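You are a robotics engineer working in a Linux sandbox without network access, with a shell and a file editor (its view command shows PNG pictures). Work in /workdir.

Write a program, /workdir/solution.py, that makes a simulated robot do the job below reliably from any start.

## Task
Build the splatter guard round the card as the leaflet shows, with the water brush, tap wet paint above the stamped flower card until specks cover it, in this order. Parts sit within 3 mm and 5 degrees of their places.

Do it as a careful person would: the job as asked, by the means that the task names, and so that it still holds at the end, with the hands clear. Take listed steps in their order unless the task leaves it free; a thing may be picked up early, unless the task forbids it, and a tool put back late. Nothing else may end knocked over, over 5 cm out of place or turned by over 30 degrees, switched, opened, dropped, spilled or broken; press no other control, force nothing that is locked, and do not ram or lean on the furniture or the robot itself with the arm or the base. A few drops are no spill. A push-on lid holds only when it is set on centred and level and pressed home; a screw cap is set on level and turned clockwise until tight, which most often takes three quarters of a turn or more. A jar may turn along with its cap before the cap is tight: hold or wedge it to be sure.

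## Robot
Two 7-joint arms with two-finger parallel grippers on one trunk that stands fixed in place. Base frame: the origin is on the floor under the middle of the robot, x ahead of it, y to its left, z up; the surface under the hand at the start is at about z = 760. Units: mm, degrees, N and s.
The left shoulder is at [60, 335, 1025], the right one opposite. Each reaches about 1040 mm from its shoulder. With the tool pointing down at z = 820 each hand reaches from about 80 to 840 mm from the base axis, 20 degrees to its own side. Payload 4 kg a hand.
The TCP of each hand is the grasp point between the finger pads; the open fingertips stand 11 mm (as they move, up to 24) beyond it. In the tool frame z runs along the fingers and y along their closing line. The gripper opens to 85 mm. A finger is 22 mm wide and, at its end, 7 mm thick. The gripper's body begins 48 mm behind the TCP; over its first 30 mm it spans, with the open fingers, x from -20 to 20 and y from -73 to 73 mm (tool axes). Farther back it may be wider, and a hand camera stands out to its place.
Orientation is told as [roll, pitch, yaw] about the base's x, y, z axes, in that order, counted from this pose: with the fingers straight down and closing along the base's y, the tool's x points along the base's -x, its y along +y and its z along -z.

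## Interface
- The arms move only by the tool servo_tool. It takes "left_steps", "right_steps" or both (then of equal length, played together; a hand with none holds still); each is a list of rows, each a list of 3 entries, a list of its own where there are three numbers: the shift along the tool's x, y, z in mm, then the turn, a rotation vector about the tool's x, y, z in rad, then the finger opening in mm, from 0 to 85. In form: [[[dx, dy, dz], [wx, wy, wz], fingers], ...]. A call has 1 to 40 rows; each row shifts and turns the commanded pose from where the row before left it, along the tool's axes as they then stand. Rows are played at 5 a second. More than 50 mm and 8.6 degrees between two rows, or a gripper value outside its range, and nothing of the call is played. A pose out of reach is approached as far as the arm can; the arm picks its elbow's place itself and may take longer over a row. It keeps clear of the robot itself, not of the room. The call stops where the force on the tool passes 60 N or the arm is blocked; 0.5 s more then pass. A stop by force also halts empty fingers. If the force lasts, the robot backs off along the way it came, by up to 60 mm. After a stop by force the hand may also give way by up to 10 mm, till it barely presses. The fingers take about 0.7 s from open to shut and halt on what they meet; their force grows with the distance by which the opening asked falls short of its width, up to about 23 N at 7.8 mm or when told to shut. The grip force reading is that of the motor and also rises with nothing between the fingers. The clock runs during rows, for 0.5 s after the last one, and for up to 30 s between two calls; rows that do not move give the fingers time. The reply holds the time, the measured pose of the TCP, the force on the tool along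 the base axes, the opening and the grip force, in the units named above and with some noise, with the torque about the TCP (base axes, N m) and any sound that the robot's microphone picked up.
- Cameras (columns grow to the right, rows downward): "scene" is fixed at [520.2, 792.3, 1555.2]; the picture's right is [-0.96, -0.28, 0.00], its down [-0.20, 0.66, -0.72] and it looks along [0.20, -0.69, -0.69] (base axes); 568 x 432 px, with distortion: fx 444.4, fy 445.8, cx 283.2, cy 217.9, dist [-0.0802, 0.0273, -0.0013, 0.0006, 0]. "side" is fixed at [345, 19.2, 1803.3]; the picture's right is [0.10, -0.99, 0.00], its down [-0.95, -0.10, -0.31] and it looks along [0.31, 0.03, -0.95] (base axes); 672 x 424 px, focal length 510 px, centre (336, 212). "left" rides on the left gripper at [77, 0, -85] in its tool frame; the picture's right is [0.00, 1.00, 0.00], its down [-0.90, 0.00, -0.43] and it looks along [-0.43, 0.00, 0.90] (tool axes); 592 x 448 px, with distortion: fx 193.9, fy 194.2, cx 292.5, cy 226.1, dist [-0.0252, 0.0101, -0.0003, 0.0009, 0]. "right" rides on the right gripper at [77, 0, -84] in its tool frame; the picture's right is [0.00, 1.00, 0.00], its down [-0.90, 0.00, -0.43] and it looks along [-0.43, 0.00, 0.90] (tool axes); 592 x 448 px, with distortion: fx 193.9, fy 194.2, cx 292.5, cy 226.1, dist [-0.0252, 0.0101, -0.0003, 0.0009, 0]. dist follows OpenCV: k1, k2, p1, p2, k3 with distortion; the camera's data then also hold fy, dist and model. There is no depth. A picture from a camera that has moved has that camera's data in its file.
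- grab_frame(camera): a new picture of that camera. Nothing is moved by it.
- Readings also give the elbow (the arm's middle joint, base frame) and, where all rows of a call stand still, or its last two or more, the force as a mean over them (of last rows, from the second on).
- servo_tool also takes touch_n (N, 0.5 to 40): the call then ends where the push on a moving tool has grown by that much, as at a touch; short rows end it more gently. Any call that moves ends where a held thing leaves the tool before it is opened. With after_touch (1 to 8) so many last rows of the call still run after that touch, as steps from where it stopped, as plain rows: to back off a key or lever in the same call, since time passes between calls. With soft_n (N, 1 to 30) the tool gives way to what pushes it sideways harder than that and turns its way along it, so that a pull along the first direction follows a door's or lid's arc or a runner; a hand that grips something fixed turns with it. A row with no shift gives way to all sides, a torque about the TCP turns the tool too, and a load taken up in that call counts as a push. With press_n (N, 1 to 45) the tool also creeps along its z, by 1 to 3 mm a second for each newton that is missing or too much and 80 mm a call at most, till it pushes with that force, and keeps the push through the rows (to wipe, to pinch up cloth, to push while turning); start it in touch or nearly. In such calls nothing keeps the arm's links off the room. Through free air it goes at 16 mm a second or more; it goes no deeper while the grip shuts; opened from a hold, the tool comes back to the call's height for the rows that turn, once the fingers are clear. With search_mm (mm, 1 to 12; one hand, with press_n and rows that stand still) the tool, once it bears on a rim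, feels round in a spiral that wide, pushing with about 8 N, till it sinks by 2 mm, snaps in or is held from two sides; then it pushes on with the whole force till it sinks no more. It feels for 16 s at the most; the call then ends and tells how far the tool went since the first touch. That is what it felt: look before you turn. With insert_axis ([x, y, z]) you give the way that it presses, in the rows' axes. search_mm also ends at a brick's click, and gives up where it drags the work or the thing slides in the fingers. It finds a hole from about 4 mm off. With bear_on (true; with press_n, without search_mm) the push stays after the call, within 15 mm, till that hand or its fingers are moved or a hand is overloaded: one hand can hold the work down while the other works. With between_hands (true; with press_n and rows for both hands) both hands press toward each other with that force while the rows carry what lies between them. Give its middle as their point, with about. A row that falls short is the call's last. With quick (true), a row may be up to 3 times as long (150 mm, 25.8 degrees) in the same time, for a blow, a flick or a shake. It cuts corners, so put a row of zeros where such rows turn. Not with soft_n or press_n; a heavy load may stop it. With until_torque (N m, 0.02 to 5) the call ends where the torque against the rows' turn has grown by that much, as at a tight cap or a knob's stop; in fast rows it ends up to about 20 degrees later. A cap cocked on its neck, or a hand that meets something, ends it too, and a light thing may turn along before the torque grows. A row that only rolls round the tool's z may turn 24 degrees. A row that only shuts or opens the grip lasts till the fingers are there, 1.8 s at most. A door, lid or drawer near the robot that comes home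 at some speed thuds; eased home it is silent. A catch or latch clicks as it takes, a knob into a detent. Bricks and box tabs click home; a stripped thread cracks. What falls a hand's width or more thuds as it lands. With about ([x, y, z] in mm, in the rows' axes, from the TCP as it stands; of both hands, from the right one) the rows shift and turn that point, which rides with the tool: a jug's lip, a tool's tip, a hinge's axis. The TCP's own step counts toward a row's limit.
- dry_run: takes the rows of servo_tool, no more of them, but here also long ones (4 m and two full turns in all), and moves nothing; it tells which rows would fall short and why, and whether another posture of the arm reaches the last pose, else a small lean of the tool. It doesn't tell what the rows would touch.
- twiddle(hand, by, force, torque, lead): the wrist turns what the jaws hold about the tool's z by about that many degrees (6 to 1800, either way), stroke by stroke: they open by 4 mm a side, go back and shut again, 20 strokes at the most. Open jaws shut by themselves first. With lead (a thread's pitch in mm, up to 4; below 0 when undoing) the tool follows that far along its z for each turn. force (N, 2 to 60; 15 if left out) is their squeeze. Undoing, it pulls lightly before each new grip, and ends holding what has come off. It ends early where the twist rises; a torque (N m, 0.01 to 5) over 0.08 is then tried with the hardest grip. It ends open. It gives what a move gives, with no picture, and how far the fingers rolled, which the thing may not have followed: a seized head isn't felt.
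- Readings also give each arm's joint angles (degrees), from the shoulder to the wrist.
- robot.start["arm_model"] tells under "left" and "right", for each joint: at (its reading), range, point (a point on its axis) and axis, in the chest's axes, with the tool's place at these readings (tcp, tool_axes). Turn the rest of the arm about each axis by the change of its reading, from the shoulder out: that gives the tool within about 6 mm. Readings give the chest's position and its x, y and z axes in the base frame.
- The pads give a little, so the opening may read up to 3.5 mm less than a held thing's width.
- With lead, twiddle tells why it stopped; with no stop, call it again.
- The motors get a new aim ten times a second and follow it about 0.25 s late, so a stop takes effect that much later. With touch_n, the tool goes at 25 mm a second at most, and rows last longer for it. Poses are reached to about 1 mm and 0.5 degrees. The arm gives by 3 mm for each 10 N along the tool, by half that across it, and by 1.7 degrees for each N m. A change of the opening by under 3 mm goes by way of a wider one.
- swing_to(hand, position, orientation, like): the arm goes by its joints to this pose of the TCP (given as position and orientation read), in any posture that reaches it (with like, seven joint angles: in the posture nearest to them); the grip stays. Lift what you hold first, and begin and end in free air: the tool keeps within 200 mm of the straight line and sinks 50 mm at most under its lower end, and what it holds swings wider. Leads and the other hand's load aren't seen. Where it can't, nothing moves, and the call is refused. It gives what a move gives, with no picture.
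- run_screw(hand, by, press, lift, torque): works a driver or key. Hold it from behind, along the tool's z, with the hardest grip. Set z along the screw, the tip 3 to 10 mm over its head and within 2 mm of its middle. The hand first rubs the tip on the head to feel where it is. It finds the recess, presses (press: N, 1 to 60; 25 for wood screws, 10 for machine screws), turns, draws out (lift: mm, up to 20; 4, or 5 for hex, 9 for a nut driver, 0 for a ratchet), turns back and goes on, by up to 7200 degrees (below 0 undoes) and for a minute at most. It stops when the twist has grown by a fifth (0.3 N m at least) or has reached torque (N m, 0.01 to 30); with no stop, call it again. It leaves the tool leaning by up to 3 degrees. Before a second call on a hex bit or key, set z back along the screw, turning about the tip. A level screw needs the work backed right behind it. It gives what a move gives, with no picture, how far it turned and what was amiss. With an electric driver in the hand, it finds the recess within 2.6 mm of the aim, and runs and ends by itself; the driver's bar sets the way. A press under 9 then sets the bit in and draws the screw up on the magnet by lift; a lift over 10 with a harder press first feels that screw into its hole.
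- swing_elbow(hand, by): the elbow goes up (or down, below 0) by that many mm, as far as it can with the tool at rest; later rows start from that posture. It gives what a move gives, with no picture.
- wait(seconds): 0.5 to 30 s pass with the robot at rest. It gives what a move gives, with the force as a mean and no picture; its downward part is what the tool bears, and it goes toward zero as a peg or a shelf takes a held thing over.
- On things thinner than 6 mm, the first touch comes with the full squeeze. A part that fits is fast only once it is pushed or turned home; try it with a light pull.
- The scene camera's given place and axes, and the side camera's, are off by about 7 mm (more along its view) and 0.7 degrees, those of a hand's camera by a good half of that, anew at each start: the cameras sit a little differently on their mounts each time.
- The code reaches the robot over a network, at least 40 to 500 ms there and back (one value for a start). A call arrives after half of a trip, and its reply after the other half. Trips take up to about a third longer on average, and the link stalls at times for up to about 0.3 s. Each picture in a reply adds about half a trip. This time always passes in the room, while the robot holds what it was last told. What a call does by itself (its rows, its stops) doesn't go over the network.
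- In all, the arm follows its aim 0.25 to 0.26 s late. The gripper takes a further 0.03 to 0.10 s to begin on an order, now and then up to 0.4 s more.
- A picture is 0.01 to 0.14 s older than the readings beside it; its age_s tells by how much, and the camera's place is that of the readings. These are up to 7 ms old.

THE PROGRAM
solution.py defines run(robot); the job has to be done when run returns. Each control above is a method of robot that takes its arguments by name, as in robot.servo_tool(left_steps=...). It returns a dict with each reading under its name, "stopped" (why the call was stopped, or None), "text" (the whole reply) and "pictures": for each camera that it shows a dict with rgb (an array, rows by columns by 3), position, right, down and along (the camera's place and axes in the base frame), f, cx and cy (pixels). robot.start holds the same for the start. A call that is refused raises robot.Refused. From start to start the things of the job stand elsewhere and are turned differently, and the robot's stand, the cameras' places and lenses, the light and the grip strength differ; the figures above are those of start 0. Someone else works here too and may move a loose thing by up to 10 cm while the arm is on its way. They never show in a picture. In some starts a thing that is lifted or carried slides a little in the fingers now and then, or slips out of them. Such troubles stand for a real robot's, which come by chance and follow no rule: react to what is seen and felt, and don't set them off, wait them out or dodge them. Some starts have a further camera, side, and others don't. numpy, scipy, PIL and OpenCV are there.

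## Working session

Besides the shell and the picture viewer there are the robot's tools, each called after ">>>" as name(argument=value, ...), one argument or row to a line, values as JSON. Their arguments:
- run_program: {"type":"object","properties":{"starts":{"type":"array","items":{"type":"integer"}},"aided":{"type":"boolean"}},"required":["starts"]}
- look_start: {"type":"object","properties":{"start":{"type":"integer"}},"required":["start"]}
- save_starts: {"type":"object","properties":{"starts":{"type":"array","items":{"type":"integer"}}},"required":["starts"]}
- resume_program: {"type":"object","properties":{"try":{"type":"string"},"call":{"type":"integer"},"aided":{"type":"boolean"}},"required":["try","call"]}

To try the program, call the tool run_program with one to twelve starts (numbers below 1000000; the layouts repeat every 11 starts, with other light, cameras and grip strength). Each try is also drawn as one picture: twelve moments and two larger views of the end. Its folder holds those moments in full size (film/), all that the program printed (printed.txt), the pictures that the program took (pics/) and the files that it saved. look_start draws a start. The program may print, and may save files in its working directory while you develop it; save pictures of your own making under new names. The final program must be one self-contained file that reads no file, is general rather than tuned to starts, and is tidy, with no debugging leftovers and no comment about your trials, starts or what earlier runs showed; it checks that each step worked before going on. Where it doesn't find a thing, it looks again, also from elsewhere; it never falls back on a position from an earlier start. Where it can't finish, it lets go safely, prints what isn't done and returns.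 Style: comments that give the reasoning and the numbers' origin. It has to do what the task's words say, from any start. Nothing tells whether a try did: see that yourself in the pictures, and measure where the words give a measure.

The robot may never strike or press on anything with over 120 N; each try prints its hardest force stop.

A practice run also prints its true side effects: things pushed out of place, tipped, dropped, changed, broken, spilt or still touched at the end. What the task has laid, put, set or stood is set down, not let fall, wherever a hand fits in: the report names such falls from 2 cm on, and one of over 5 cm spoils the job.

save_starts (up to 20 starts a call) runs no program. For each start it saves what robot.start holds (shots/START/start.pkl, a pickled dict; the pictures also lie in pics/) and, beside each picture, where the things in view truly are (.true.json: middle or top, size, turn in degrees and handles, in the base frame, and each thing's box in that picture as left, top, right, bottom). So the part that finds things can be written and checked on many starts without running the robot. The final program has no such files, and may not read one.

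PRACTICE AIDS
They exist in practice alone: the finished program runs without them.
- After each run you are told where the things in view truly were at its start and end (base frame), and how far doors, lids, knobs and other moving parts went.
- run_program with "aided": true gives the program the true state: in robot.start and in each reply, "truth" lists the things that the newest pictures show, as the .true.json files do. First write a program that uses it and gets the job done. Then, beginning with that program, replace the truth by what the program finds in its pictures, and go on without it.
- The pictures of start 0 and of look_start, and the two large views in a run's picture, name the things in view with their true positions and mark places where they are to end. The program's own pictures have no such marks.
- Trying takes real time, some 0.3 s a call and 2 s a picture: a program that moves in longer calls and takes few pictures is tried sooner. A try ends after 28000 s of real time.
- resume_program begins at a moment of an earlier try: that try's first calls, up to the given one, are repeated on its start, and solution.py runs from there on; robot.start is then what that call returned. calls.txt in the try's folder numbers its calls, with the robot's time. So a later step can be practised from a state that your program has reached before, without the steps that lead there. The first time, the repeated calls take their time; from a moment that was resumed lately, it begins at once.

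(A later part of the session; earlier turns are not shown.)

```bash
cd /workdir && sed -n 1880,2303p solution.py
```

```text
        if fit(frame, known, pictures, freedom, (3, 1.5, 1), screens)[1] < 0.5:
            pushed = [known @ shift(x, y) for x, y in itertools.product(range(-32, 33, 8), repeat=2)]
            known = refit(frame, known, pushed, pictures, freedom, screens)[0]
        for picture in pictures:
            T, score = fit(frame, known, [picture], freedom, (3, 1.5, 1), screens)
            if score > 0.35:
                break
        else:
            self.rail.lost = not self.placed
            raise Trouble("the guard is not as it was")
        seen, score = fit(frame, T, pictures[1:], (1, 1, 1, 0.05, 0.05, 1), (3, 1.5, 1), screens)
        if score > 0.35:        # between them the two cameras are off by up to 1 mm; let the right one agree
            pictures[1].stated = shift(*(T - seen)[:3, 3]) @ pictures[1].stated
            self.follow_rail([T, shift(z=(T - seen)[2, 3]) @ seen], 0.4)
        else:       # the left camera alone, with the guard at the edge of its picture
            self.follow_rail([T], 3)
            T = self.steady_frame()
        for thing in self.placed.values():
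            thing.T = T @ inv(self.rail.T) @ thing.T
        self.rail.T = T
        return pictures

    def enter(self, name, thing):
        """Peck lightly at the joint until the part sinks in: 6 N sideways would slide the whole mat."""
        depth = STEPS[name][1]
        # A side panel passes the rail with no play, so it goes down 2.5 farther out.
        out = 2.5 if thing.shape is LONG else 0
        newtons = 6 if thing.shape in (POST, SHORT) else 4      # these two fit closely and rub
        for pecks in PECKS:
            self.inspect(thing, self.see_guard())
            for x, y in pecks:
                hover = self.seat_of(name, x - out, y, depth + 3) @ inv(thing.T)
                above = self.offset(name, thing)[2] - depth - 3
                if above > 5:       # the first way down, which leads the back panel between the pins
                    hover = shift(z=above * (thing.shape is SHORT)) @ hover
                self.move("left", hover, HOLD, step=6)
                self.touch("left", (0, 0, depth - 7 - self.offset(name, thing)[2]), newtons)
                self.check_holds()
                if self.offset(name, thing)[2] < depth - 3.5:
                    return
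            self.move("left", shift(z=5) @ self.aim["left"], *REST)
        raise Trouble(f"the {thing.shape.name} does not go in")

    def lower(self, name, thing, height):
        self.touch("left", (0, 0, height - self.offset(name, thing)[2]), 5, 12)
        self.check_holds()
        if self.offset(name, thing)[2] > max(height, 0) + 3:
            raise Trouble(f"the {thing.shape.name} sticks")

    def line_up(self, name, thing):
        """Correct the part's place just above its seat; a post thereby draws back the loose rail, if it pushed it."""
        frame, height = self.steady_frame(), 0.8
        for _ in range(8):
            if (np.abs(self.offset(name, thing, frame) - height * Z) < (0.6, 0.6, 1.5)).all():
                break
            self.move("left", frame @ shift(z=height) @ PLACES[name] @ inv(thing.T), *REST, step=3)

    def let_down_back(self, thing):
        """The lower finger is in the back panel's way: open, carry it down on that fingertip, and slide out."""
        T, rail = self.aim["left"], self.rail.T
        tip = (0, -42.5 * np.sign(T[2, 1]), fingertip(85))
        dipped = rail @ turn(Y, 20) @ inv(rail) @ T
        tip_way = apply(rail, [(6, 0, 12), (-15, 0, 12), (-60, 0, 40)])
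        way = [shift(*(place - apply(dipped, tip))) @ dipped for place in tip_way]
        thing.T, thing.hand = self.seat_of("back"), None
        self.move("left", 68, 76, T @ shift(z=4), 85, HOLD, step=4)
        self.move("left", way[0], HOLD, step=6, swing=3)
        self.move("left", way[1], step=5)
        self.move("left", way[2], *REST)

    def sits(self, name, thing, pictures):
        """Whether the pictures show the part in its place, with a margin on the task's 3 mm and 5 degrees."""
        shape, seat, screens = thing.shape, self.seat_of(name), self.screens(thing)
        slid = [seat @ shift(x) for x in range(-18, 19, 6) if shape in (LONG, ROD)]
        swung = [seat @ TONGUE @ turn(Z, a) @ inv(TONGUE) for a in (-7, -3.5, 3.5, 7) if shape is LONG]
        T, score = refit(shape, seat, slid + swung, pictures, (2, 2, 1, 1, 1, 2), screens)
        if slid:        # only their ends tell how far these have slid, so those get a second, wider pull
            T = fit(shape, T, pictures, (4, 4, 1, 1, 1, 2), (6, 4, 3, 1.5, 1), screens)[0]
        thing.T, thing.lost = T, score < 0.35
        self.find_again(thing)
        distance, turned = error(name, inv(self.steady_frame()) @ thing.T)
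        # The margin shrinks with each correction, as what is left may be the cameras' own error.
        good = distance < 3 - 0.9 * 0.6 ** self.corrections[name] and turned < 4
        self.corrections[name] += not good and distance < 4
        return good

    def spare(self, name):
        """The part for a place: the one in hand or already there, else the nearest that gave least trouble."""
        free = [thing for thing in self.things if thing.shape is STEPS[name][0] and thing not in self.placed.values()]
        there = [thing for thing in free if np.linalg.norm(self.offset(name, thing)) < 40]
        return max(free, key=lambda thing: (bool(thing.hand), thing in there, -thing.failures, thing.T[1, 3]))

    def in_joint(self, name, thing):
        """Whether a side panel or the rod has only slid or swung a little, and need not be taken out."""
        distance, turned = error(name, inv(self.rail.T) @ thing.T)
        if thing.shape is LONG:
            distance = apart(self.seat_of(name) @ TONGUE, thing.T @ TONGUE)[0]
        return thing.shape in (LONG, ROD) and not thing.hand and distance < 7 and turned < 12     # the tongue is 8 long

    def clear_away(self, thing):
        self.placed = {name: part for name, part in self.placed.items() if part is not thing}
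        self.fetch(thing, lambda grasp: 0)
        self.put_aside("left")
        self.find_again(thing)

    def drag_clear(self, thing):
        """What has fallen under the rod is lifted out with the rod off."""
        if "bar" not in self.placed or np.linalg.norm(self.offset("bar", thing)[:2]) > 90:
            return super().drag_clear(thing)
        self.clear_away(self.placed["bar"])
        return self.clear_away(thing)

    def set_in(self, name):
        (shape, depth), thing = STEPS[name], self.spare(name)
        thing.failures += 1
        # The hand holds the back panel by its top and bottom edges, and so stops 32 above its seat.
        stop, hover = (32, depth + 18) if shape is SHORT else (0, depth + 12 + SLIDE)
        goal, points = self.seat_of(name, 0, 0, stop), self.obstacles("left", thing, other_hand=False)
        in_joint = self.in_joint(name, thing)

        def cost(grasp):
            T = goal @ grasp.plain
            blocks = shape is ROD and T[1, 2] > 0.5     # leaning to the right, it leaves the other hand no view
            return self.fitness("left", T, grasp, points, hover - stop) + blocks if grasp.final else np.inf

        self.fetch(thing, cost, lift=not in_joint)
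        if self.offset(name, thing)[2] > 6 or not in_joint:
            self.travel("left", self.seat_of(name, 0, 0, hover) @ inv(thing.T))
            self.enter(name, thing)
            self.lower(name, thing, {SHORT: stop, LONG: 4, ROD: 4}.get(shape, -3))
        if shape in (LONG, ROD):
            self.inspect(thing, self.see_guard())
        if shape is SHORT:
            self.let_down_back(thing)
        else:
            self.line_up(name, thing)
            self.release("left")
        if not self.sits(name, thing, self.see_guard()):
            raise Trouble(f"the {shape.name} does not sit right")
        self.placed[name] = thing

    def check_guard(self):
        """Look the whole guard over; parts that have been pushed out of place count as not set in."""
        rod = apply(self.rail.T, (-185, 0, 45))     # in the picture's middle, so that the fingers don't hide its knobs
        views = [viewing(rod, far, tilt) for far in (210, 240) for tilt in (30, 45)]
        self.watch()
        self.travel("left", min(views, key=lambda T: max(strain("left", T), 0.6)), 85)
        pictures = self.see_guard()
        self.placed = {name: thing for name, thing in self.placed.items() if self.sits(name, thing, pictures)}
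        self.confirm(self.card, pictures[:1])
        self.centre_card()
        self.checked = self.mishaps

    def centre_card(self):
        """Something may have pushed the card: draw it back if it is not well within the guard's place."""
        place = self.rail.T @ shift(-133, 0, -13.6)
        for _ in range(3):
            off = apply(inv(place) @ self.card.T, CARD.edges[:, :3])
            if (np.abs(off[:, :2]) < (128, 68)).all():
                return
            goal = place @ turn(Z, 180 * (place[:3, 0] @ self.card.T[:3, 0] < 0))
            self.drag(self.card, [goal @ inv(self.card.T)], 60)
            self.find_again(self.card)
        raise Trouble("the card does not lie within the guard")

    def next_part(self):
        # The card and the side panels lie loose, so a mishap may have shifted them.
        if self.checked < self.mishaps and len(self.placed) > 2 and not any(map(self.load, OTHER)):
            self.check_guard()
        name = next(name for name in STEPS if name not in self.placed)
        # A part that has to go in from above again would lever off what lies on it.
        for upper, shapes in LIES_ON.items():
            thing = next(thing for thing in self.things if thing.shape is STEPS[upper][0])
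            in_the_way = STEPS[name][0] in shapes and (thing.hand or np.linalg.norm(self.offset(upper, thing)) < 40)
            if in_the_way and not self.in_joint(name, self.spare(name)):
                return self.clear_away(thing)
        return self.set_in(name)

    def build(self):
        for _ in range(5):
            while len(self.placed) < len(STEPS):
                self.persist(self.next_part)
            self.persist(self.check_guard)
            if len(self.placed) == len(STEPS):
                return
        raise Trouble("the guard's parts do not stay in their places")


# ---------------------------------------------------------------- spattering the card

# The knocks work the brush down across the pads, so it starts 3 above their middle.
PEN = jaws(tips_at((0, 0, -3), X, 13), X, -Y)
ASIDE = (-40, 125)      # from the card's middle: where a drop from the brush does no harm
TIP = 107.0         # the tuft's end in the brush's frame
# The arms follow rows at 5 a second by about two thirds, so 82 mm each way knock
# the brush's head smartly on one open finger and on the other, 36 from the middle.
STROKE = 82 * np.array([0.5, -1, 1, -1, 1, -1, 1, -1, 1, -0.4, 0, 0, 0])
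KNOCK, CLAMP = 69, 58       # where along the brush the right hand taps its head, and where it holds it
# The card is judged in 6 by 3 cells, each 34 by 26.
CELLS = plane_grid(34 * np.arange(-2.5, 3), 26 * np.arange(-1, 2), 0)[..., :2]
ENOUGH, ENOUGH_EACH = 160, 3
MOST_LOADS = 14     # twice what that takes as a rule


def on_brush(T):
    return Grasp(T, 13, 29, 0, T, True)


def fork(x):
    """The right hand round the brush's head, one finger above it and one below."""
    return jaws((x, 0, 0), Y, -Z) @ shift(z=4)


def nozzle_shift(B, picture):
    """How far the brush stands out beyond pose B, by where its black nozzle ends in the tuft; nan if not seen."""
    xs = np.arange(-25, 25, 0.5)
    # The nozzle is only 4 thick, so five lines side by side are searched for 11 mm of black, then 5 of pink or white.
    lines = plane_grid(93.5 + xs, np.arange(-2, 3), 0)[:, :, None, [0, 2, 1]] + np.outer(np.arange(-11.5, 6), X)
    pink = sample(picture.map("log"), picture.project(apply(B, lines))) @ [2, -1, 0]
    nozzle, tuft = pink[..., :11].max(2), pink[..., -5:].min(2)
    best = np.unravel_index((tuft - 1.5 * nozzle - 0.01 * np.abs(xs)[:, None]).argmax(), tuft.shape)
    return xs[best[0]] if tuft[best] - nozzle[best] > 0.5 else np.nan


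def spray(aim):
    """The specks to expect in each cell from one round of taps: some 25, in a slanting cloud 21 short of the tip."""
    return 6 * np.exp(-0.5 * (((CELLS - aim - (-21, 0)) @ turn(Z, -36)[:2, :2] / (33, 18)) ** 2).sum(-1))


class Painter(Builder):
    """The left hand holds the brush like a pen and taps its head between the open fingers of the right."""

    def __init__(self, robot):
        super().__init__(robot)
        self.specks = np.zeros(CELLS.shape[:2])
        self.loads = 0
        self.dry = True
        self.dip_depth = 0.0

    def card_frame(self):
        return level(*self.card.T[:2, 3], MAT + 0.4, heading(self.rail.T[:3, 0]))

    def dab(self, x, height):
        """The left hand's pose with the tuft over the pink paint: steep enough for the well, with the wrist bent."""
        tip = apply(self.palette.T, (x - 11, 27, 0))
        return level(*tip[:2], MAT + height, -35) @ turn(Y, 65) @ shift(-TIP) @ inv(self.brush.T)

    def load_brush(self):
        """Rub the wet tuft in the paint, whose top is about 6 above the mat."""
        self.confirm(self.palette, [self.look("left")])
        rub = [self.dab(x, 5 - self.dip_depth) for x in (-2.5, 2.5) * 6]
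        self.move("left", self.dab(0, 27), HOLD, *rub, self.dab(0, 50), step=10)
        self.loads += 1

    def hands_at(self, B, at=KNOCK, stroke=0.0):
        """Both hands' poses for the brush at B, with the fork that much lower than the brush's head."""
        poses = {"left": B @ inv(self.brush.T), "right": B @ fork(at)}
        # Shaken hard at full stretch, the right arm sinks; there the left one does more of the stroke.
        share = 0.5 - 0.25 * ramp(np.linalg.norm(poses["right"][:3, 3] - SHOULDER["right"]), 820, 970)
        for hand, way in (("left", (1 - share) * stroke * B[:3, 2]), ("right", -share * stroke * B[:3, 2])):
            # Each arm swings from its shoulder, as a nearly straight wrist can't keep up.
            T, arm = poses[hand], poses[hand][:3, 3] - SHOULDER[hand]
            swung = Rotation.from_rotvec(np.cross(arm, way) / (arm @ arm)).as_matrix()
            poses[hand] = pose(T[:3, 3] + way, swung @ T[:3, :3])
        return poses

    def tapping_pose(self, aim):
        """The brush with its tip over the aim, as low as the guard lets the hands swing.

        Its heading suits both wrists; pitch and roll lean the stroke 20 degrees
        toward the back panel, so that paint flung upward stays within the guard.
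        """
        points = self.obstacles("left", other_hand=False)
        for height in range(130, 230, 5):
            B = self.card_frame() @ level(*aim, height, -55) @ turn(Y, 11) @ turn(X, -16) @ shift(-TIP)
            sweep = (self.hands_at(B, stroke=s) for s in STROKE.max() * np.linspace(0.85, -0.85, 7))
            if all(min(self.room(T["right"], 85, points), self.room(T["left"], 13, points, self.brush, 0)) > 18
                   for T in sweep):
                break
        return B

    def into_fork(self, B):
        goals = self.hands_at(B)
        moves = [("right", goals["right"] @ shift(z=-90), 85), ("left", goals["left"])]
        leftward = goals["left"][1, 3] > self.aim["left"][1, 3]
        for move in moves[::-1] if leftward else moves:     # so that the arms don't cross
            self.travel(*move)
        self.move("right", goals["right"], *REST)

    def out_of_fork(self):
        """The right hand draws back, and the left one takes the brush over the palette."""
        self.move("right", self.aim["right"] @ shift(z=-90), 0)
        self.travel("left", self.dab(0, 60))

    def move_both(self, poses, **options):
        """Returns how far from their last poses the hands end."""
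        stopped = self.go_both({hand: [T[hand] for T in poses] + REST for hand in OTHER}, **options)
        self.check_holds()
        off = max(max(apart(poses[-1][hand], self.measured(hand))) for hand in OTHER)
        if stopped or off > 16:
            raise Trouble(f"the hands were held up: {stopped or 'out of reach'}")
        return off

    def carry_to(self, B, at=KNOCK):
        """Both hands together, in equal short steps so that the head stays between the fingers."""
        for _ in range(3):
            back = (self.where(self.brush) - B)[:3, 3]
            shares = np.linspace(1, 0, int(np.linalg.norm(back) // 25) + 2)[1:]
            if self.move_both([self.hands_at(shift(*share * back) @ B, at) for share in shares]) < 6:
                return
            for hand in OTHER:
                self.resync(hand)
        raise Trouble("the hands do not reach")

    def regrip(self, squeeze=False):
        """The right hand holds the head, which sets the brush straight, while the left grips it anew."""
        self.carry_to(self.tapping_pose(ASIDE), CLAMP)
        self.grip("right", self.brush, on_brush(fork(CLAMP)))
        self.brush.T = self.brush.T @ shift(np.nan_to_num(nozzle_shift(self.where(self.brush), self.look("right"))))
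        self.move("left", self.where(self.brush) @ PEN, *REST, step=5)
        if squeeze:     # the full grip on the barrel wets the tuft
            self.move("left", 0, *REST, 20.5)
            self.dry = False
        self.grip("left", self.brush, on_brush(PEN))
        self.move("right", 85, *REST)

    def tap(self, aim):
        B = self.tapping_pose(aim)
        self.into_fork(B)
        self.carry_to(B)
        # If the brush has slid, a knock on its soft barrel would pump a blot onto the card.
        if not abs(nozzle_shift(self.where(self.brush), self.look("right"))) < 6:
            self.regrip()
            self.carry_to(B)
        self.move_both([self.hands_at(B, stroke=s) for s in STROKE], quick=True, step=149, swing=25)
        for hand in OTHER:      # such long rows end up to 8 off
            self.resync(hand)

    def count_specks(self):
        """The specks in each cell, from a close look through the guard's open end."""
        frame = self.card_frame()
        views = [frame @ tool((-112, 0, height), tilt, toward, toward)
                 for height in (40, 60, 90) for tilt, toward in ((30, 0), (35, 20), (40, 25), (40, 45))]
        T = self.standpoint("right", views, 0, 8)
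        if T is None:
            raise Trouble("there is no view of the card")
        self.travel("right", T)
        picture = self.look("right")
        self.confirm(self.card, [picture])
        frame = self.card_frame()
        grid = apply(frame, plane_grid(np.arange(-102, 102, 0.5), np.arange(-39, 39, 0.5), 0))
        at = picture.project(grid)
        plan = np.log(np.maximum(sample(picture.balanced(), at, cv2.INTER_CUBIC), 1) + 6)
        red, green, _ = cv2.split(cv2.GaussianBlur(plan, (0, 0), 0.8))
        # Pink wider than 4 mm is the flower or a blot. A speck is a small spot that lacks green but not red.
        pink = (red - green > np.median(red - green) + 0.1).astype(np.uint8)
        hidden = (cv2.morphologyEx(pink, cv2.MORPH_OPEN, np.ones((9, 9), np.uint8)) > 0) | ~picture.shows(at)
        for U, boxes in self.screens():
            screened = ray_hits(apply(inv(U), picture.place), apply(inv(U), grid.reshape(-1, 3)), boxes)
            hidden |= screened.reshape(hidden.shape)
        free = ~ndimage.maximum_filter(hidden, 13)
        depth = hollow(green, 13) - 0.8 * hollow(red, 13)
        peaks = free & (depth > 0.035) & (depth == ndimage.maximum_filter(depth, 5))
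        counts, shares = (image.reshape(6, 68, 3, 52).sum((1, 3)) for image in (peaks, free / (68 * 52)))
        # What the rod or the flower hides is taken to be like the card round it.
        density = ndimage.gaussian_filter(1.0 * counts, 0.6) / (ndimage.gaussian_filter(shares, 0.6) + 0.02)
        return counts + (1 - shares) * density

    def covered(self):
        return self.specks.sum() >= ENOUGH and self.specks.min() >= ENOUGH_EACH

    def spatter(self):
        """Load the brush and tap it where the card has fewest specks, round after round."""
        if self.checked < self.mishaps and not self.brush.hand:     # a falling brush may have hit the guard
            self.build()
        self.fetch(self.brush, lambda g: 0 if g.final and g.plain[2, 0] > 0 else np.inf)
        aims = [aim for aim in itertools.product(range(-70, 101, 10), range(-24, 25, 8))
                if np.linalg.norm(apply(self.card_frame(), (*aim, 150)) - SHOULDER["right"]) < 1005]
        while not self.covered() and self.loads < MOST_LOADS:
            wetted = self.dry
            if self.dry:        # only then, as a tuft that is full of water drops blots
                self.into_fork(self.tapping_pose(ASIDE))
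                self.regrip(squeeze=True)
                self.out_of_fork()
            self.load_brush()
            self.tap(min(aims, key=lambda aim: np.exp(-(self.specks + spray(aim)) / 4).sum()))
            self.regrip()       # a round can work the brush 10 down the pads, and at 17 it would fall
            self.out_of_fork()
            before, self.specks = self.specks.sum(), self.count_specks()
            self.dry = self.specks.sum() < before + 8
            if wetted and self.dry:     # the tuft did not reach the paint
                self.dip_depth = min(self.dip_depth + 1.5, 4.5)

    def put_back(self, place):
        points = self.obstacles("right", self.brush, other_hand=False)

        def cost(grasp):        # held like a pen, it can't be laid flat
            return np.inf if grasp.final else self.fitness("right", place @ grasp.plain, grasp, points, 40)

        self.fetch(self.brush, cost, "right")
        self.set_down("right", place)
        self.confirm(self.brush, [self.look("right")])

    def paint(self):
        place = level(*self.brush.T[:3, 3], heading(self.brush.T[:3, 0]))
        self.persist(self.spatter)
        self.persist(self.put_back, place)
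        if not self.covered():
            print("Not done in full: some of the card still has few specks.")


# ---------------------------------------------------------------- the job

def run(robot):
    job = Painter(robot)
    steps = [("finding the things", job.survey), ("building the guard", job.build),
             ("spattering the card", job.paint), ("the last check of the guard", job.build)]
    try:
        while steps:
            steps[0][1]()
            print(f"Done: {steps.pop(0)[0]}.")
    except (Trouble, robot.Refused) as trouble:
        print(f"Giving up: {trouble}. Not done: {', '.join(name for name, _ in steps)}.")
    job.stand_clear()
```

```bash
cd /workdir && ls; ls runs 2>/dev/null | tail -30; d=$(ls -d */089_start268 2>/dev/null | head -1); echo $d; ls $d; sed -n 245,262p $d/calls.txt | cut -c1-260; cat dev/main_t.py; cat dev/main_f.py
```

```text
__pycache__
dev
old
pics
runs
shots
solution.py
src
start0
view
083_start245
083_start246
084_start247
084_start248
084_start249
084_start250
084_start251
084_start252
084_start253
084_start254
084_start255
084_start256
084_start257
084_start258
085_start257
086_start254
087_start254
088_start254
089_start259
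089_start260
089_start261
089_start262
089_start263
089_start264
089_start265
089_start266
089_start267
089_start268
089_start269
089_start270
runs/089_start268
calls.txt
film
film.png
pics
printed.txt
solution.py
245 480.7 s servo_tool
246 481.9 s servo_tool
247 483.6 s servo_tool
248 486.2 s servo_tool
249 488.9 s servo_tool
250 488.9 s grab_frame
251 494.6 s servo_tool
252 497.5 s servo_tool
253 500.1 s servo_tool
254 501.5 s servo_tool
255 502.7 s servo_tool
256 502.8 s grab_frame
257 504.7 s servo_tool
258 505.5 s servo_tool
259 510.1 s servo_tool
260 519.3 s swing_to
261 524.7 s servo_tool
262 524.8 s grab_frame
import traceback
def setup(robot):
    j=Painter(Spy(robot)); restore(j,'/workdir/runs/083_start246/'+[f for f in sorted(os.listdir('/workdir/runs/083_start246')) if f.startswith('load')][1])
    j.brush.hand='left'; j.brush.T=inv(PEN); j.order={'left':ORDER,'right':85}
    for h in OTHER: j.resync(h)
    print({k:v for k,v in j.last.items() if k.endswith(('angles','finger_force','width','position','elbow'))})
    return j
def tb(j):
    j.look('right'); return true_brush(j)
ORDER=11.2
def run(robot):
    j=setup(robot); B=j.where(j.brush)
    print('before',tb(j),as_nudge(inv(B@fork(KNOCK))@j.measured('right')))
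    j.go_both({h:[j.hands_at(B,stroke=s)[h] for s in STROKE]+REST for h in OTHER},quick=True,step=149,swing=25)
    print(j.last['t'],j.last['stopped'],j.last['left_finger_force'],tb(j))
import traceback
_run=run
def run(robot):
    try: _run(Spy(robot))
    except Exception: log(traceback.format_exc()); raise
```

```bash
cd /workdir && cat dev/mk.sh; ls dev; sed -n 1,140p dev/spy.py 2>/dev/null; ls runs | sed 's/_start.*//' | uniq -c | tail -25; ls runs/083_start246
```

```text
#!/bin/sh
# mk.sh file... : dev build
cd /workdir; cat src/[1-9]*.py dev/devkit.py "$@" > solution.py; python3 -m py_compile solution.py
base0.py
br.py
cam0.py
card.py
cards.py
collect.py
common.py
devkit.py
ed.py
final.py
final_cards.py
job_a.py
l.sh
lab.py
last_cards.py
lib1.py
lint.py
m.sh
main_a.py
main_b.py
main_c.py
main_d.py
main_f.py
main_g.py
main_h.py
main_r.py
main_s.py
main_t.py
main_u.py
main_x.py
mk.sh
mont.py
mot1.py
pics.py
t1.py
t_abs.py
t_aim.py
t_b2.py
t_br.py
t_brush.py
t_c2.py
t_cal.py
t_cal2.py
t_cal3.py
t_card.py
t_card2.py
t_col.py
t_creep.py
t_dim.py
t_dim2.py
t_dry.py
t_ends.py
t_find.py
t_gerr.py
t_knob.py
t_len.py
t_len2.py
t_lie.py
t_lie2.py
t_lost.py
t_noz.py
t_noz2.py
t_p2.py
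t_pal.py
t_pen.py
t_plan.py
t_rail.py
t_replay.py
t_rod.py
t_sits.py
t_sits2.py
t_spot.py
t_spot2.py
t_spray.py
t_yaw.py
t_z.py
taps.py
tl.py
track.py
truths.py
tuft.py
v.py
vp.py
      6 065
      2 066
      6 067
      1 068
      1 069
      1 070
      1 071
      9 072
     12 073
      3 074
      4 075
      4 076
     12 077
      1 078
      6 079
     12 080
      1 081
      4 082
     11 083
     12 084
      1 085
      1 086
      1 087
      1 088
     12 089
back_80.state
bar_204.state
calls.txt
card299.png
card327.png
card355.png
card380.png
card406.png
card431.png
film
film.png
left_post_31.state
left_side_114.state
load_253.state
load_299.state
load_327.state
load_355.state
load_380.state
load_406.state
log.txt
new299.npy
new327.npy
new355.npy
new380.npy
new406.npy
new431.npy
p001.pkl
p002.pkl
p004.pkl
p005.pkl
p007.pkl
p008.pkl
p010.pkl
p011.pkl
p013.pkl
p014.pkl
p016.pkl
p017.pkl
p019.pkl
p020.pkl
p022.pkl
p023.pkl
p025.pkl
p027.pkl
p029.pkl
p031.pkl
p035.pkl
p044.pkl
p045.pkl
p058.pkl
p059.pkl
p063.pkl
p072.pkl
p073.pkl
p079.pkl
p080.pkl
p084.pkl
p091.pkl
p092.pkl
p104.pkl
p105.pkl
p113.pkl
p114.pkl
p119.pkl
p128.pkl
p129.pkl
p133.pkl
p134.pkl
p137.pkl
p138.pkl
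p141.pkl
p149.pkl
p150.pkl
p155.pkl
p156.pkl
p166.pkl
p167.pkl
p173.pkl
p180.pkl
p181.pkl
p192.pkl
p193.pkl
p203.pkl
p204.pkl
p208.pkl
p217.pkl
p218.pkl
p222.pkl
p223.pkl
p228.pkl
p229.pkl
p231.pkl
p232.pkl
p235.pkl
p245.pkl
p246.pkl
p263.pkl
p272.pkl
p278.pkl
p280.pkl
p289.pkl
p299.pkl
p300.pkl
p306.pkl
p308.pkl
p317.pkl
p327.pkl
p328.pkl
p334.pkl
p336.pkl
p342.pkl
p355.pkl
p356.pkl
p362.pkl
p364.pkl
p371.pkl
p380.pkl
p381.pkl
p387.pkl
p389.pkl
p396.pkl
p406.pkl
p407.pkl
p413.pkl
p415.pkl
p421.pkl
p431.pkl
p436.pkl
p437.pkl
p445.pkl
p449.pkl
p452.pkl
p453.pkl
pics
printed.txt
put_431.state
right_post_59.state
right_side_138.state
solution.py
top_167.state
```

```bash
cd /workdir && cat dev/devkit.py; sed -n 1,5p runs/083_start246/log.txt | cut -c1-300; grep -n -E "^(30[0-9]|31[0-9]|32[0-7]) " runs/083_start246/log.txt | cut -c1-260; cat dev/t_creep.py
```

```text
# ==== development only ====
import pickle, time, os
np.set_printoptions(precision=2, suppress=True, linewidth=200)
_LOG = open('log.txt', 'w', buffering=1)
def log(*a):
    print(*[np.round(x, 2) if isinstance(x, float) else x for x in a], file=_LOG)
def brief(T):
    return f"{np.round(T[:3,3],1)} rpy{np.round(Rotation.from_matrix(T[:3,:3]).as_euler('xyz',degrees=True),1)}"
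class Spy:
    """logs calls, keeps pictures and the newest truth"""
    def __init__(s, robot):
        s.r, s.start, s.Refused, s.n, s.truth = robot, robot.start, robot.Refused, 0, robot.start.get('truth')
        s.seen = {}; s.read = robot.start; s.c0 = time.process_time()
    def __getattr__(s, name):
        def call(**kw):
            cpu = time.process_time() - s.c0
            try: r = getattr(s.r, name)(**kw)
            except s.Refused as e: log('REFUSED',name,e); raise
            s.n += 1
            s.truth = r.get('truth', s.truth)
            for nm in {t['name'] for t in s.truth or []}: s.seen[nm]=[t for t in s.truth if t['name']==nm]
            if 't' in r:
                s.read = r
                hs = [h for h in OTHER if h + '_steps' in kw or kw.get('hand') == h] or ['left']
                extra = {k: str(v)[:75 if k=='stopped' else 200] for k, v in r.items() if not k.startswith(('stopped in', 'left_', 'right_', 'chest', 'left joints', 'right joints')) and k not in ('text', 't', 'truth', 'pictures') and v}
                log(f"#{s.n+BASE} t{r['t']}", name if name != 'servo_tool' else '', *[f"{h[0].upper()}{len(kw.get(h+'_steps',[]))} {r[h+'_position']} F{r[h+'_force']} w{r[h+'_gripper_width']}" + (f" q{np.round(r[h+'_joint angles']).astype(int).tolist()} e{r[h+'_elbow'][2]:.0f}" if len(kw.get(h+'_steps',[]))>7 and 'touch_n' not in kw else '') for h in hs], {k: (np.round(np.array(v,float),2).tolist()) for k, v in kw.items() if 'steps' not in k and k!='hand'} or '', extra or '', f'cpu{cpu:.1f}' if cpu > 1 else '')
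            elif name == 'grab_frame':
                pickle.dump(dict(r, read={k: v for k, v in s.read.items() if k not in ('pictures', 'truth')}), open(f'p{s.n+BASE:03d}.pkl', 'wb'))
                log(f"#{s.n+BASE} pic {kw['camera']}", f'cpu{cpu:.1f}' if cpu > 1 else '')
            elif 'fall short' in r['text']: log(f'#{s.n}', r['text'])
            s.c0 = time.process_time()
            return r
        return call
    def true(s, word):
        return [(t['centre'], t.get('yaw'), t.get('tilt'), t.get('foot_top_z'), t.get('now')) for t in s.truth or [] if word in t['name']]
def save(s,name):
    ix=lambda t: None if t is None else s.things.index(t)
    pickle.dump(dict(eyes={h:(e.mount,e.gain) for h,e in s.eyes.items()},things=[dict(vars(t),shape=t.shape.name,grasp=t.grasp and tuple(t.grasp)) for t in s.things],
        refs={k:ix(v) for k,v in vars(s).items() if isinstance(v,Thing)},placed={k:ix(t) for k,t in s.placed.items()},
        rest={k:v for k,v in vars(s).items() if k not in ('robot','last','eyes','things','placed') and not isinstance(v,Thing)},read={k:v for k,v in s.last.items() if k not in('pictures','truth')}),open(f'{name}_{s.robot.n+BASE}.state','wb')); log('SAVED',name,'call',s.robot.n+BASE)
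def restore(s,f):
    global BASE
    BASE=int(f.split('_')[-1][:-6])
    d=pickle.load(open(f,'rb')); sh={x.name:x for x in globals().values() if isinstance(x,Shape)}
    for h,e in s.eyes.items(): e.mount,e.gain=d['eyes'][h]
    for v in d['things']:
        t=s.add(None,None); vars(t).update(v,shape=sh[v['shape']],grasp=v['grasp'] and Grasp(*v['grasp']))
    vars(s).update(d['rest']); vars(s).update({k:s.things[i] for k,i in d['refs'].items()}); s.placed={k:s.things[i] for k,i in d['placed'].items()}
BASE=0
def true_error(s,name):
    tr=getattr(s.robot,'seen',{}); w={POST:'post',SHORT:'short',LONG:'long',BRACE:'brace',ROD:'rod'}[STEPS[name][0]]
    r=tr.get('green guard rail'); c=[t for k,v in tr.items() if w in k for t in v]
    if not(r and c): return ''
    R=level(*r[0]['centre'][:2],777,r[0]['yaw']+90); e=[(apply(inv(R),t['centre'])-PLACES[name][:3,3]-[0,0,1.5*(w=='post')],t['yaw'],t.get('tilt')) for t in c]
    return *min(e,key=lambda x:np.linalg.norm(x[0])),r[0]['centre']
def true_brush(s):
    g=lambda n:[np.array(x['centre']) for x in s.robot.truth or [] if x['name']==n]
    b,f=g('water brush'),g('water brush tuft') or g('water brush head')
    if not(b and f): return ''
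    L=inv(s.where(s.brush)); return apply(L,b[0]),apply(L,f[0])
_OLD=np.zeros((0,3))
def log_specks(s,p,frame,pts,counts,shares):
    global _OLD
    now=apply(inv(frame),pts); new=[q for q in now if not len(_OLD) or np.linalg.norm(_OLD-q,axis=1).min()>1.5]; _OLD=np.vstack([_OLD,*new])
    np.save(f'new{s.robot.n+BASE:03d}.npy',np.reshape(new,(-1,3)))
    G=apply(frame,plane_grid(np.arange(125,-125,-.4),np.arange(85,-85,-.4),0))
    cv2.imwrite(f'card{s.robot.n+BASE:03d}.png',np.clip(sample(p.balanced(),p.project(G),cv2.INTER_CUBIC),0,255).astype(np.uint8)[...,::-1])
    log('  specks',len(now),'new',len(new),'mid',np.median(np.reshape(new or [[0,0,0]],(-1,3)),0)[:2].round(),'sd',np.std(np.reshape(new or [[0,0,0]],(-1,3)),0)[:2].round(),'cells',counts.T.tolist(),'shares',(shares.T*9.9).astype(int).tolist())
def true_thing(s,shape):
    w=shape.name.split()[0]
    return 'TRUE',[(t['centre'],t.get('yaw'),t.get('tilt')) for k,v in getattr(s.robot,'seen',{}).items() if w in k and 'cover' not in k for t in v]
#1 pic left 
#2 pic right 
spot [(0.57, [827.0, 204.0]), (0.18, [799.0, -353.0]), (0.21, [809.0, -422.0]), (0.16, [801.0, -366.0]), (0.07, [773.0, -360.0]), (0.17, [824.0, -323.0]), (0.12, [841.0, -412.0])]
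#3 t3.1  L8 [597.6, 282.8, 989.1] F[0.2, 0.3, -0.5] w85.2 q[-1, 35, -12, 69, 7, 77, 140] e1371 R8 [596.3, -76.8, 1011.0] F[-0.2, 0.2, 0.6] w85.4 q[5, 52, -60, 50, 43, 95, 103] e1287   
#4 pic left 
import re,glob,numpy as np,collections,sys
np.set_printoptions(precision=1,suppress=True,linewidth=170)
R=[]
for d in sorted(sum((glob.glob(f'/workdir/runs/{a}_start*') for a in sys.argv[1:]),[])):
    try: L=open(d+'/log.txt').read().split('\n')
    except: continue
    b=None;o=[]
    for l in L:
        if l.startswith('  pinch left'): light=float(l.split()[2]); 
        n=[float(x) for x in re.findall(r'-?\d+\.?\d*',l)]
        if l.startswith('  before') : b=n if len(n)==7 else None
        if l.startswith('  after') and b and len(n)==7:
            R.append((light,b[6],n[0],b[2],n[1]-b[0],n[3]-b[2],n[6]-b[5])); o.append(f'{light:.1f}/{(b[6]+n[0])/2:.1f}:{n[3]-b[2]:.0f},{n[1]-b[0]:.0f}')
    if o: print(d.split('/')[-1],*o)
R=np.array(R); F=(R[:,1]+R[:,2])/2
for lo,hi in ((0,3.5),(3.5,4.25),(4.25,5),(5,5.75),(5.75,6.5),(6.5,8),(8,20)):
    m=(F>=lo)&(F<hi)
    if m.any(): print(lo,hi,m.sum(),'dz mean',R[m,5].mean().round(1),'min',R[m,5].min().round(1),'max',R[m,5].max().round(1),'dx mean',R[m,4].mean().round(1),'max',R[m,4].max().round(1),'z before min',R[m,3].min())
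```

```bash
cd /workdir && python3 dev/t_creep.py 072 073 074 075 076 077 079 080 082 083 | cut -c1-200; echo; grep -h "pinch" runs/083_start24[3-6]/log.txt | head -70
```

```text
072_start107 10.5/6.7:-2,2 10.9/5.3:-5,6 10.6/6.5:-2,2 10.6/6.3:-1,2 10.6/5.8:-2,2 10.6/5.4:-3,3 10.6/6.2:-2,3 10.6/5.5:-4,4 10.6/6.2:-1,1 10.6/5.3:-4,3 10.6/6.0:-1,3 10.6/5.5:-2,3
072_start111 11.4/5.8:-1,0 11.4/5.3:-2,3 11.5/5.3:-2,-1 11.6/5.2:-2,3 11.6/3.7:-2,-1 11.8/4.5:-4,-5 11.6/4.6:-2,2 11.4/5.5:-1,5 11.3/6.3:-2,3 11.3/6.0:-3,3 11.7/4.8:-5,1
072_start132 11.1/5.8:-3,3 11.1/5.3:-3,2 11.3/6.8:-1,1 11.0/5.8:-3,2 11.0/5.8:-3,3 11.0/4.8:-4,3 11.2/5.4:-4,3
072_start134 11.6/5.2:-2,4 11.2/4.8:-5,4 11.0/5.7:-3,4 11.0/5.0:-4,5 11.0/5.2:-5,4 11.0/5.1:-4,4 11.0/5.5:-1,2 11.0/6.7:-2,3 11.4/4.8:-4,5 10.9/5.4:-3,4
072_start136 10.9/4.8:-2,2 11.0/3.9:-4,1 11.0/4.8:-3,2 11.0/5.0:-3,4 11.0/4.8:-3,5 10.9/5.2:-7,4 10.5/6.8:-1,4 10.8/5.8:-4,7 10.8/4.6:-4,3
072_start138 10.3/5.5:-2,3 10.3/5.2:-7,7 10.3/5.2:-4,5 10.3/5.2:-2,2 10.3/5.0:-4,3 10.3/4.9:-3,3 10.3/5.2:-2,2 10.3/5.4:-2,4 10.3/5.3:-5,1 10.3/5.9:-4,5 10.3/4.9:-4,4 10.3/5.6:-3,2
072_start140 11.4/6.6:-1,2 11.4/5.0:-4,4 11.4/5.6:-4,4 11.4/5.3:-2,2 11.4/5.7:-1,2 11.4/5.1:-2,3 11.4/5.4:-3,3 11.4/5.3:-3,2 11.7/4.9:-4,4 11.3/6.5:-1,3
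072_start142 11.8/5.4:-5,5 11.8/5.8:-3,4 11.5/7.6:-3,3 11.5/6.1:-1,1 11.5/5.2:-4,6 11.8/5.5:-3,5 11.8/5.4:-3,2 11.8/5.4:-3,4 11.8/5.9:-2,3 11.8/4.6:-5,6 11.8/5.3:-4,7
075_start132 0.0/7.0:-2,2
075_start134 11.2/6.7:-2,2
075_start136 11.0/5.5:-3,3
075_start138 10.3/5.0:-3,-0
076_start132 11.0/6.3:-2,3 0.0/7.0:-2,2 0.0/5.8:-3,4 0.0/7.3:-2,-2 0.0/10.6:-1,3 0.0/9.8:-1,4 0.0/12.9:-1,2
076_start134 10.9/6.2:-3,6 10.9/5.4:-5,4 11.3/5.0:-5,3 11.5/4.0:-4,-0 11.5/5.3:-3,6 11.5/4.9:-2,3 10.8/5.6:-3,3
076_start136 11.2/4.7:-3,2
076_start138 10.3/5.0:-2,-0 10.3/5.4:-5,3 10.3/5.1:-2,4 10.3/5.4:-4,7 10.3/5.1:-4,4 10.3/5.2:-5,8 10.3/5.0:-3,3
3.5 4.25 3 dz mean -3.1 min -3.9 max -1.9 dx mean 0.1 max 1.3 z before min -0.88
4.25 5 17 dz mean -3.7 min -5.4 max -2.1 dx mean 2.8 max 5.8 z before min -1.44
5 5.75 54 dz mean -3.2 min -7.0 max -1.0 dx mean 3.6 max 7.6 z before min -1.73
5.75 6.5 20 dz mean -2.3 min -4.5 max -0.8 dx mean 2.9 max 7.5 z before min -1.01
6.5 8 11 dz mean -1.9 min -3.2 max -1.1 dx mean 2.0 max 3.5 z before min -1.38
8 20 3 dz mean -1.2 min -1.4 max -1.0 dx mean 3.0 max 4.0 z before min -1.16

  pinch right 11.4 13.1 12.4
  pinch left 11.4 6.0 13.4
  pinch right 11.4 5.7 11.8
  pinch left 11.4 4.8 13.3
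  pinch right 11.4 5.4 11.9
  pinch left 11.4 7.6 13.4
  pinch left 11.8 4.1 13.4
  pinch left 11.52 6.2 13.4
  pinch right 11.52 14.9 11.8
  pinch left 11.52 5.0 13.4
  pinch right 11.52 7.2 12.9
  pinch left 11.52 5.2 13.4
  pinch right 11.52 4.7 12.4
  pinch left 11.52 4.8 13.2
  pinch right 11.52 5.7 12.3
  pinch left 11.52 4.8 13.0
  pinch right 11.52 11.6 13.3
  pinch right 11.4 7.3 12.9
  pinch left 11.4 6.6 13.3
  pinch left 11.62 2.7 13.3
  pinch left 11.06 4.5 13.3
  pinch right 11.06 9.5 11.9
  pinch left 11.06 4.2 13.2
  pinch left 10.8 7.4 13.2
  pinch left 11.18 6.8 13.2
  pinch left 11.44 4.7 13.2
  pinch right 11.44 5.8 13.7
  pinch left 11.44 5.0 13.2
  pinch right 11.44 7.2 12.9
  pinch left 11.44 6.9 13.3
  pinch left 11.72 3.0 13.3
  pinch left 11.22 6.5 13.3
  pinch left 11.42 5.1 13.3
  pinch right 11.42 6.9 13.9
  pinch left 11.42 6.7 13.1
  pinch left 11.66 4.2 13.1
  pinch right 11.66 5.3 12.8
  pinch left 11.66 4.9 13.2
  pinch right 11.66 3.6 11.7
  pinch left 11.66 5.2 13.2
  pinch right 11.66 4.8 13.2
  pinch left 11.66 5.1 13.1
  pinch right 11.66 3.7 13.0
  pinch left 11.66 4.9 13.0
  pinch right 11.66 7.3 12.9
  pinch right 11.4 6.8 13.1
  pinch left 11.4 4.7 13.2
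  pinch right 11.4 11.2 11.9
  pinch left 11.4 5.2 13.2
  pinch right 11.4 3.7 12.3
  pinch left 11.4 6.4 13.1
  pinch right 11.4 4.5 11.9
  pinch left 11.4 3.7 13.1
  pinch left 11.04 5.6 13.1
  pinch right 11.04 5.0 12.2
  pinch left 11.04 5.2 13.4
  pinch right 11.04 8.3 13.1
  pinch left 11.04 5.8 13.4
  pinch right 11.04 7.0 12.4
  pinch left 11.04 5.9 13.3
  pinch right 11.04 4.4 12.4
  pinch left 11.04 6.4 13.1
  pinch right 11.04 7.0 12.7
  pinch left 11.04 6.6 13.0
  pinch left 11.26 5.7 13.0
  pinch right 11.26 6.5 12.8
  pinch left 11.26 5.8 13.1
  pinch right 11.26 7.9 13.3
  pinch right 11.4 4.3 12.2
  pinch left 11.4 3.8 13.4
```

```bash
cd /workdir && for f in runs/07[2-9]_start*/log.txt runs/08[0-3]_start*/log.txt; do if grep -q "quick.*left the\|quick.*'stopped'" $f; then echo == $f; grep -n -B7 -A2 "quick.*'stopped'" $f | cut -c1-330; fi; done | head -150
```

```text
== runs/072_start111/log.txt
764-#482 t1048.7  R2 [579.3, 444.9, 900.8] F[0.6, 0.7, -0.5] w29.0   
765-#483 t1050.8  R3 [579.3, 444.9, 900.7] F[0.4, -0.5, -0.3] w85.0   
766-  tap pose (-50, -16) 130
767-#484 t1053.4  L8 [518.1, 367.7, 917.2] F[0.1, 1.1, 0.5] w13.1 q[-51, 53, -8, 115, -75, 76, 150] e1278 R8 [574.9, 295.9, 899.9] F[-0.7, -0.2, -1.0] w85.0 q[32, 69, -46, 89, -25, -60, -49] e1180   
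768-#485 pic right 
769-  nozzle -1.0 1.45
770-  before (array([-1.14, -0.05, -0.2 ]), array([100.09,   0.36,   1.45])) 5.7
771:#486 t1057.8  L15 [517.3, 366.9, 913.6] F[-0.3, 0.3, 0.1] w11.2 q[-51, 53, -7, 115, -75, 76, 150] e1277 R15 [576.0, 295.6, 905.1] F[0.4, 1.1, -0.1] w85.0 q[32, 68, -46, 89, -24, -60, -49] e1184 {'quick': 1.0} {'stopped': 'stopped in row 14 (left hand): the held thing left the tool; the commanded '} 
772-#487 t1059.3  L1 [517.3, 366.9, 913.7] F[0.9, 0.0, -0.1] w17.3   
773-MISHAP the brush left the left hand
== runs/077_start222/log.txt
523-#303 t648.4  R7 [627.1, 156.5, 965.0] F[-0.8, 0.6, 0.1] w85.3   
524-#304 t651.2  L10 [639.1, 284.6, 957.1] F[-0.1, 0.5, 0.2] w13.4 q[-52, 58, -40, 104, -76, 48, 135] e1253   
525-#305 t652.9  R5 [695.1, 210.5, 939.2] F[-0.2, -0.8, 0.4] w85.3   
526-#306 t654.2  L3 [639.0, 283.3, 955.8] F[-0.1, 0.7, 0.3] w13.4 R3 [695.1, 210.5, 939.6] F[0.4, 0.0, -0.5] w85.3   
527-#307 pic right 
528-  nozzle -0.5 1.65
529-  before  3.7
530:#308 t656.9  L15 [647.6, 282.3, 980.7] F[0.8, 1.4, -3.2] w11.3 q[-52, 56, -41, 104, -77, 48, 136] e1262 R15 [688.1, 212.0, 920.2] F[1.8, 0.0, 0.9] w85.3 q[22, 62, -36, 87, -16, -42, -60] e1226 {'quick': 1.0} {'stopped': 'stopped in row 9 (left hand): the held thing left the tool; the commanded p'} 
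531-#309 t658.1  L1 [647.2, 282.0, 983.5] F[0.0, 0.3, -0.2] w17.2   
532-MISHAP the brush left the left hand
== runs/079_start218/log.txt
267-#193 pic right 
268-TRY 10.93 6.6 full 0
269-#194 t300.6  L15 [588.4, 283.0, 955.4] F[-0.5, -0.7, -0.1] w13.2 q[-35, 47, -8, 114, -89, 72, 145] e1310 R15 [645.1, 210.9, 939.6] F[-0.4, 0.9, -0.3] w85.1 q[14, 69, -59, 94, -20, -55, -38] e1178 {'quick': 1.0}  
270-#195 pic right 
271-DATA 10.93 6.6 5.7 0 -1.6 0.5 -0.4 0.9 1.2 -0.2 -3.3 -16.4 full
272-#196 pic right 
273-TRY 10.93 5.7 full 1
274:#197 t302.7  L15 [585.6, 283.0, 942.3] F[0.5, -1.2, -0.4] w10.8 q[-35, 49, -8, 115, -90, 73, 146] e1300 R15 [652.3, 211.4, 959.5] F[-2.3, -1.4, -3.7] w85.1 q[14, 68, -59, 93, -21, -53, -38] e1191 {'quick': 1.0} {'stopped': 'stopped in row 6 (left hand): the held thing left the tool; the commanded p'} 
275-#198 t303.7  L1 [585.3, 283.8, 941.3] F[0.5, 0.0, 0.2] w16.8   
276-MISHAP the brush left the left hand
== runs/079_start220/log.txt
189-#135 t207.9  L1 [694.3, 378.6, 954.2] F[0.5, 0.8, -0.9] w20.7   
190-#136 t209.3  L4 [694.1, 378.1, 953.9] F[-1.7, -0.3, 0.8] w13.2   
191-#137 t210.4  R2 [739.0, 320.0, 941.1] F[-0.9, 0.0, 0.2] w28.2   
192-#138 t212.0  R3 [739.1, 320.0, 941.1] F[0.1, 0.9, 0.2] w85.0   
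193-#139 t213.2  L3 [690.0, 383.1, 957.5] F[-0.5, -0.4, -0.3] w13.2 R3 [743.7, 311.2, 939.7] F[0.0, 0.6, 0.4] w85.0   
194-#140 pic right 
195-TRY 11.01 3.2 full 0
196:#141 t216.3  L15 [691.2, 383.4, 971.7] F[0.5, 0.4, -1.2] w11.2 q[-43, 56, -16, 84, -75, 71, 123] e1256 R15 [746.6, 312.5, 947.7] F[0.6, -0.1, -0.5] w85.0 q[23, 83, -73, 57, -27, -39, -9] e1082 {'quick': 1.0} {'stopped': 'stopped in row 13 (left hand): the held thing left the tool; the commanded ', 'heard': 'thud'} 
197-#142 t217.2  L1 [691.2, 383.5, 969.9] F[0.2, 0.5, -0.7] w17.1   
198-MISHAP the brush left the left hand
== runs/079_start222/log.txt
170-#117 pic right 
171-TRY 11.13 4.7 full 0
172-#118 t214.9  L15 [640.5, 283.1, 956.6] F[-0.6, 0.2, -0.2] w13.1 q[-32, 50, -9, 105, -90, 70, 139] e1294 R15 [695.7, 209.9, 938.9] F[0.1, -0.5, 0.5] w85.3 q[25, 59, -30, 87, -14, -40, -67] e1245 {'quick': 1.0}  
173-#119 pic right 
174-DATA 11.13 4.7 6.2 0 0.5 -0.0 -1.2 -0.9 4.1 0.1 -3.3 5.4 full
175-#120 pic right 
176-TRY 11.13 6.2 full 1
177:#121 t217.7  L15 [630.7, 283.3, 945.7] F[-1.0, 0.0, 2.7] w11.3 q[-33, 50, -8, 106, -89, 70, 139] e1293 R15 [700.0, 214.0, 967.1] F[-0.3, 1.1, 5.8] w85.3 q[26, 57, -29, 86, -15, -40, -67] e1255 {'quick': 1.0} {'stopped': 'stopped in row 8 (left hand): the held thing left the tool; the commanded p', 'heard': 'thud'} 
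178-#122 t218.8  L1 [630.5, 284.1, 940.6] F[-0.6, 0.2, -0.2] w17.2   
179-MISHAP the brush left the left hand
== runs/080_start229/log.txt
737-#434 t892.6  R7 [507.1, 139.4, 923.9] F[0.0, 0.8, 0.3] w85.1   
738-#435 t895.8  L12 [516.7, 267.0, 915.9] F[0.4, -0.3, 0.0] w13.5 q[-75, 79, -65, 126, -68, 16, 149] e1108   
739-#436 t897.5  R5 [574.9, 195.2, 899.4] F[0.6, 0.2, 0.2] w85.1   
740-#437 t898.9  L3 [518.0, 266.6, 915.7] F[0.5, -0.5, -0.8] w13.5 R3 [574.7, 195.1, 899.4] F[-0.1, 0.1, 0.1] w85.1   
741-#438 pic right 
742-  nozzle 0.0 1.4
743-  before  5.1
744:#439 t902.3  L15 [515.5, 266.4, 909.9] F[-0.2, 0.1, 0.6] w11.1 q[-75, 80, -64, 126, -68, 16, 150] e1102 R15 [578.3, 196.5, 909.3] F[-0.1, 0.3, -0.1] w85.1 q[12, 80, -69, 106, -14, -72, -31] e1104 {'quick': 1.0} {'stopped': 'stopped in row 12 (left hand): the held thing left the tool; the commanded '} 
745-#440 t903.5  L1 [515.5, 266.2, 909.9] F[-0.2, 0.5, 0.6] w17.7   
746-MISHAP the brush left the left hand
```

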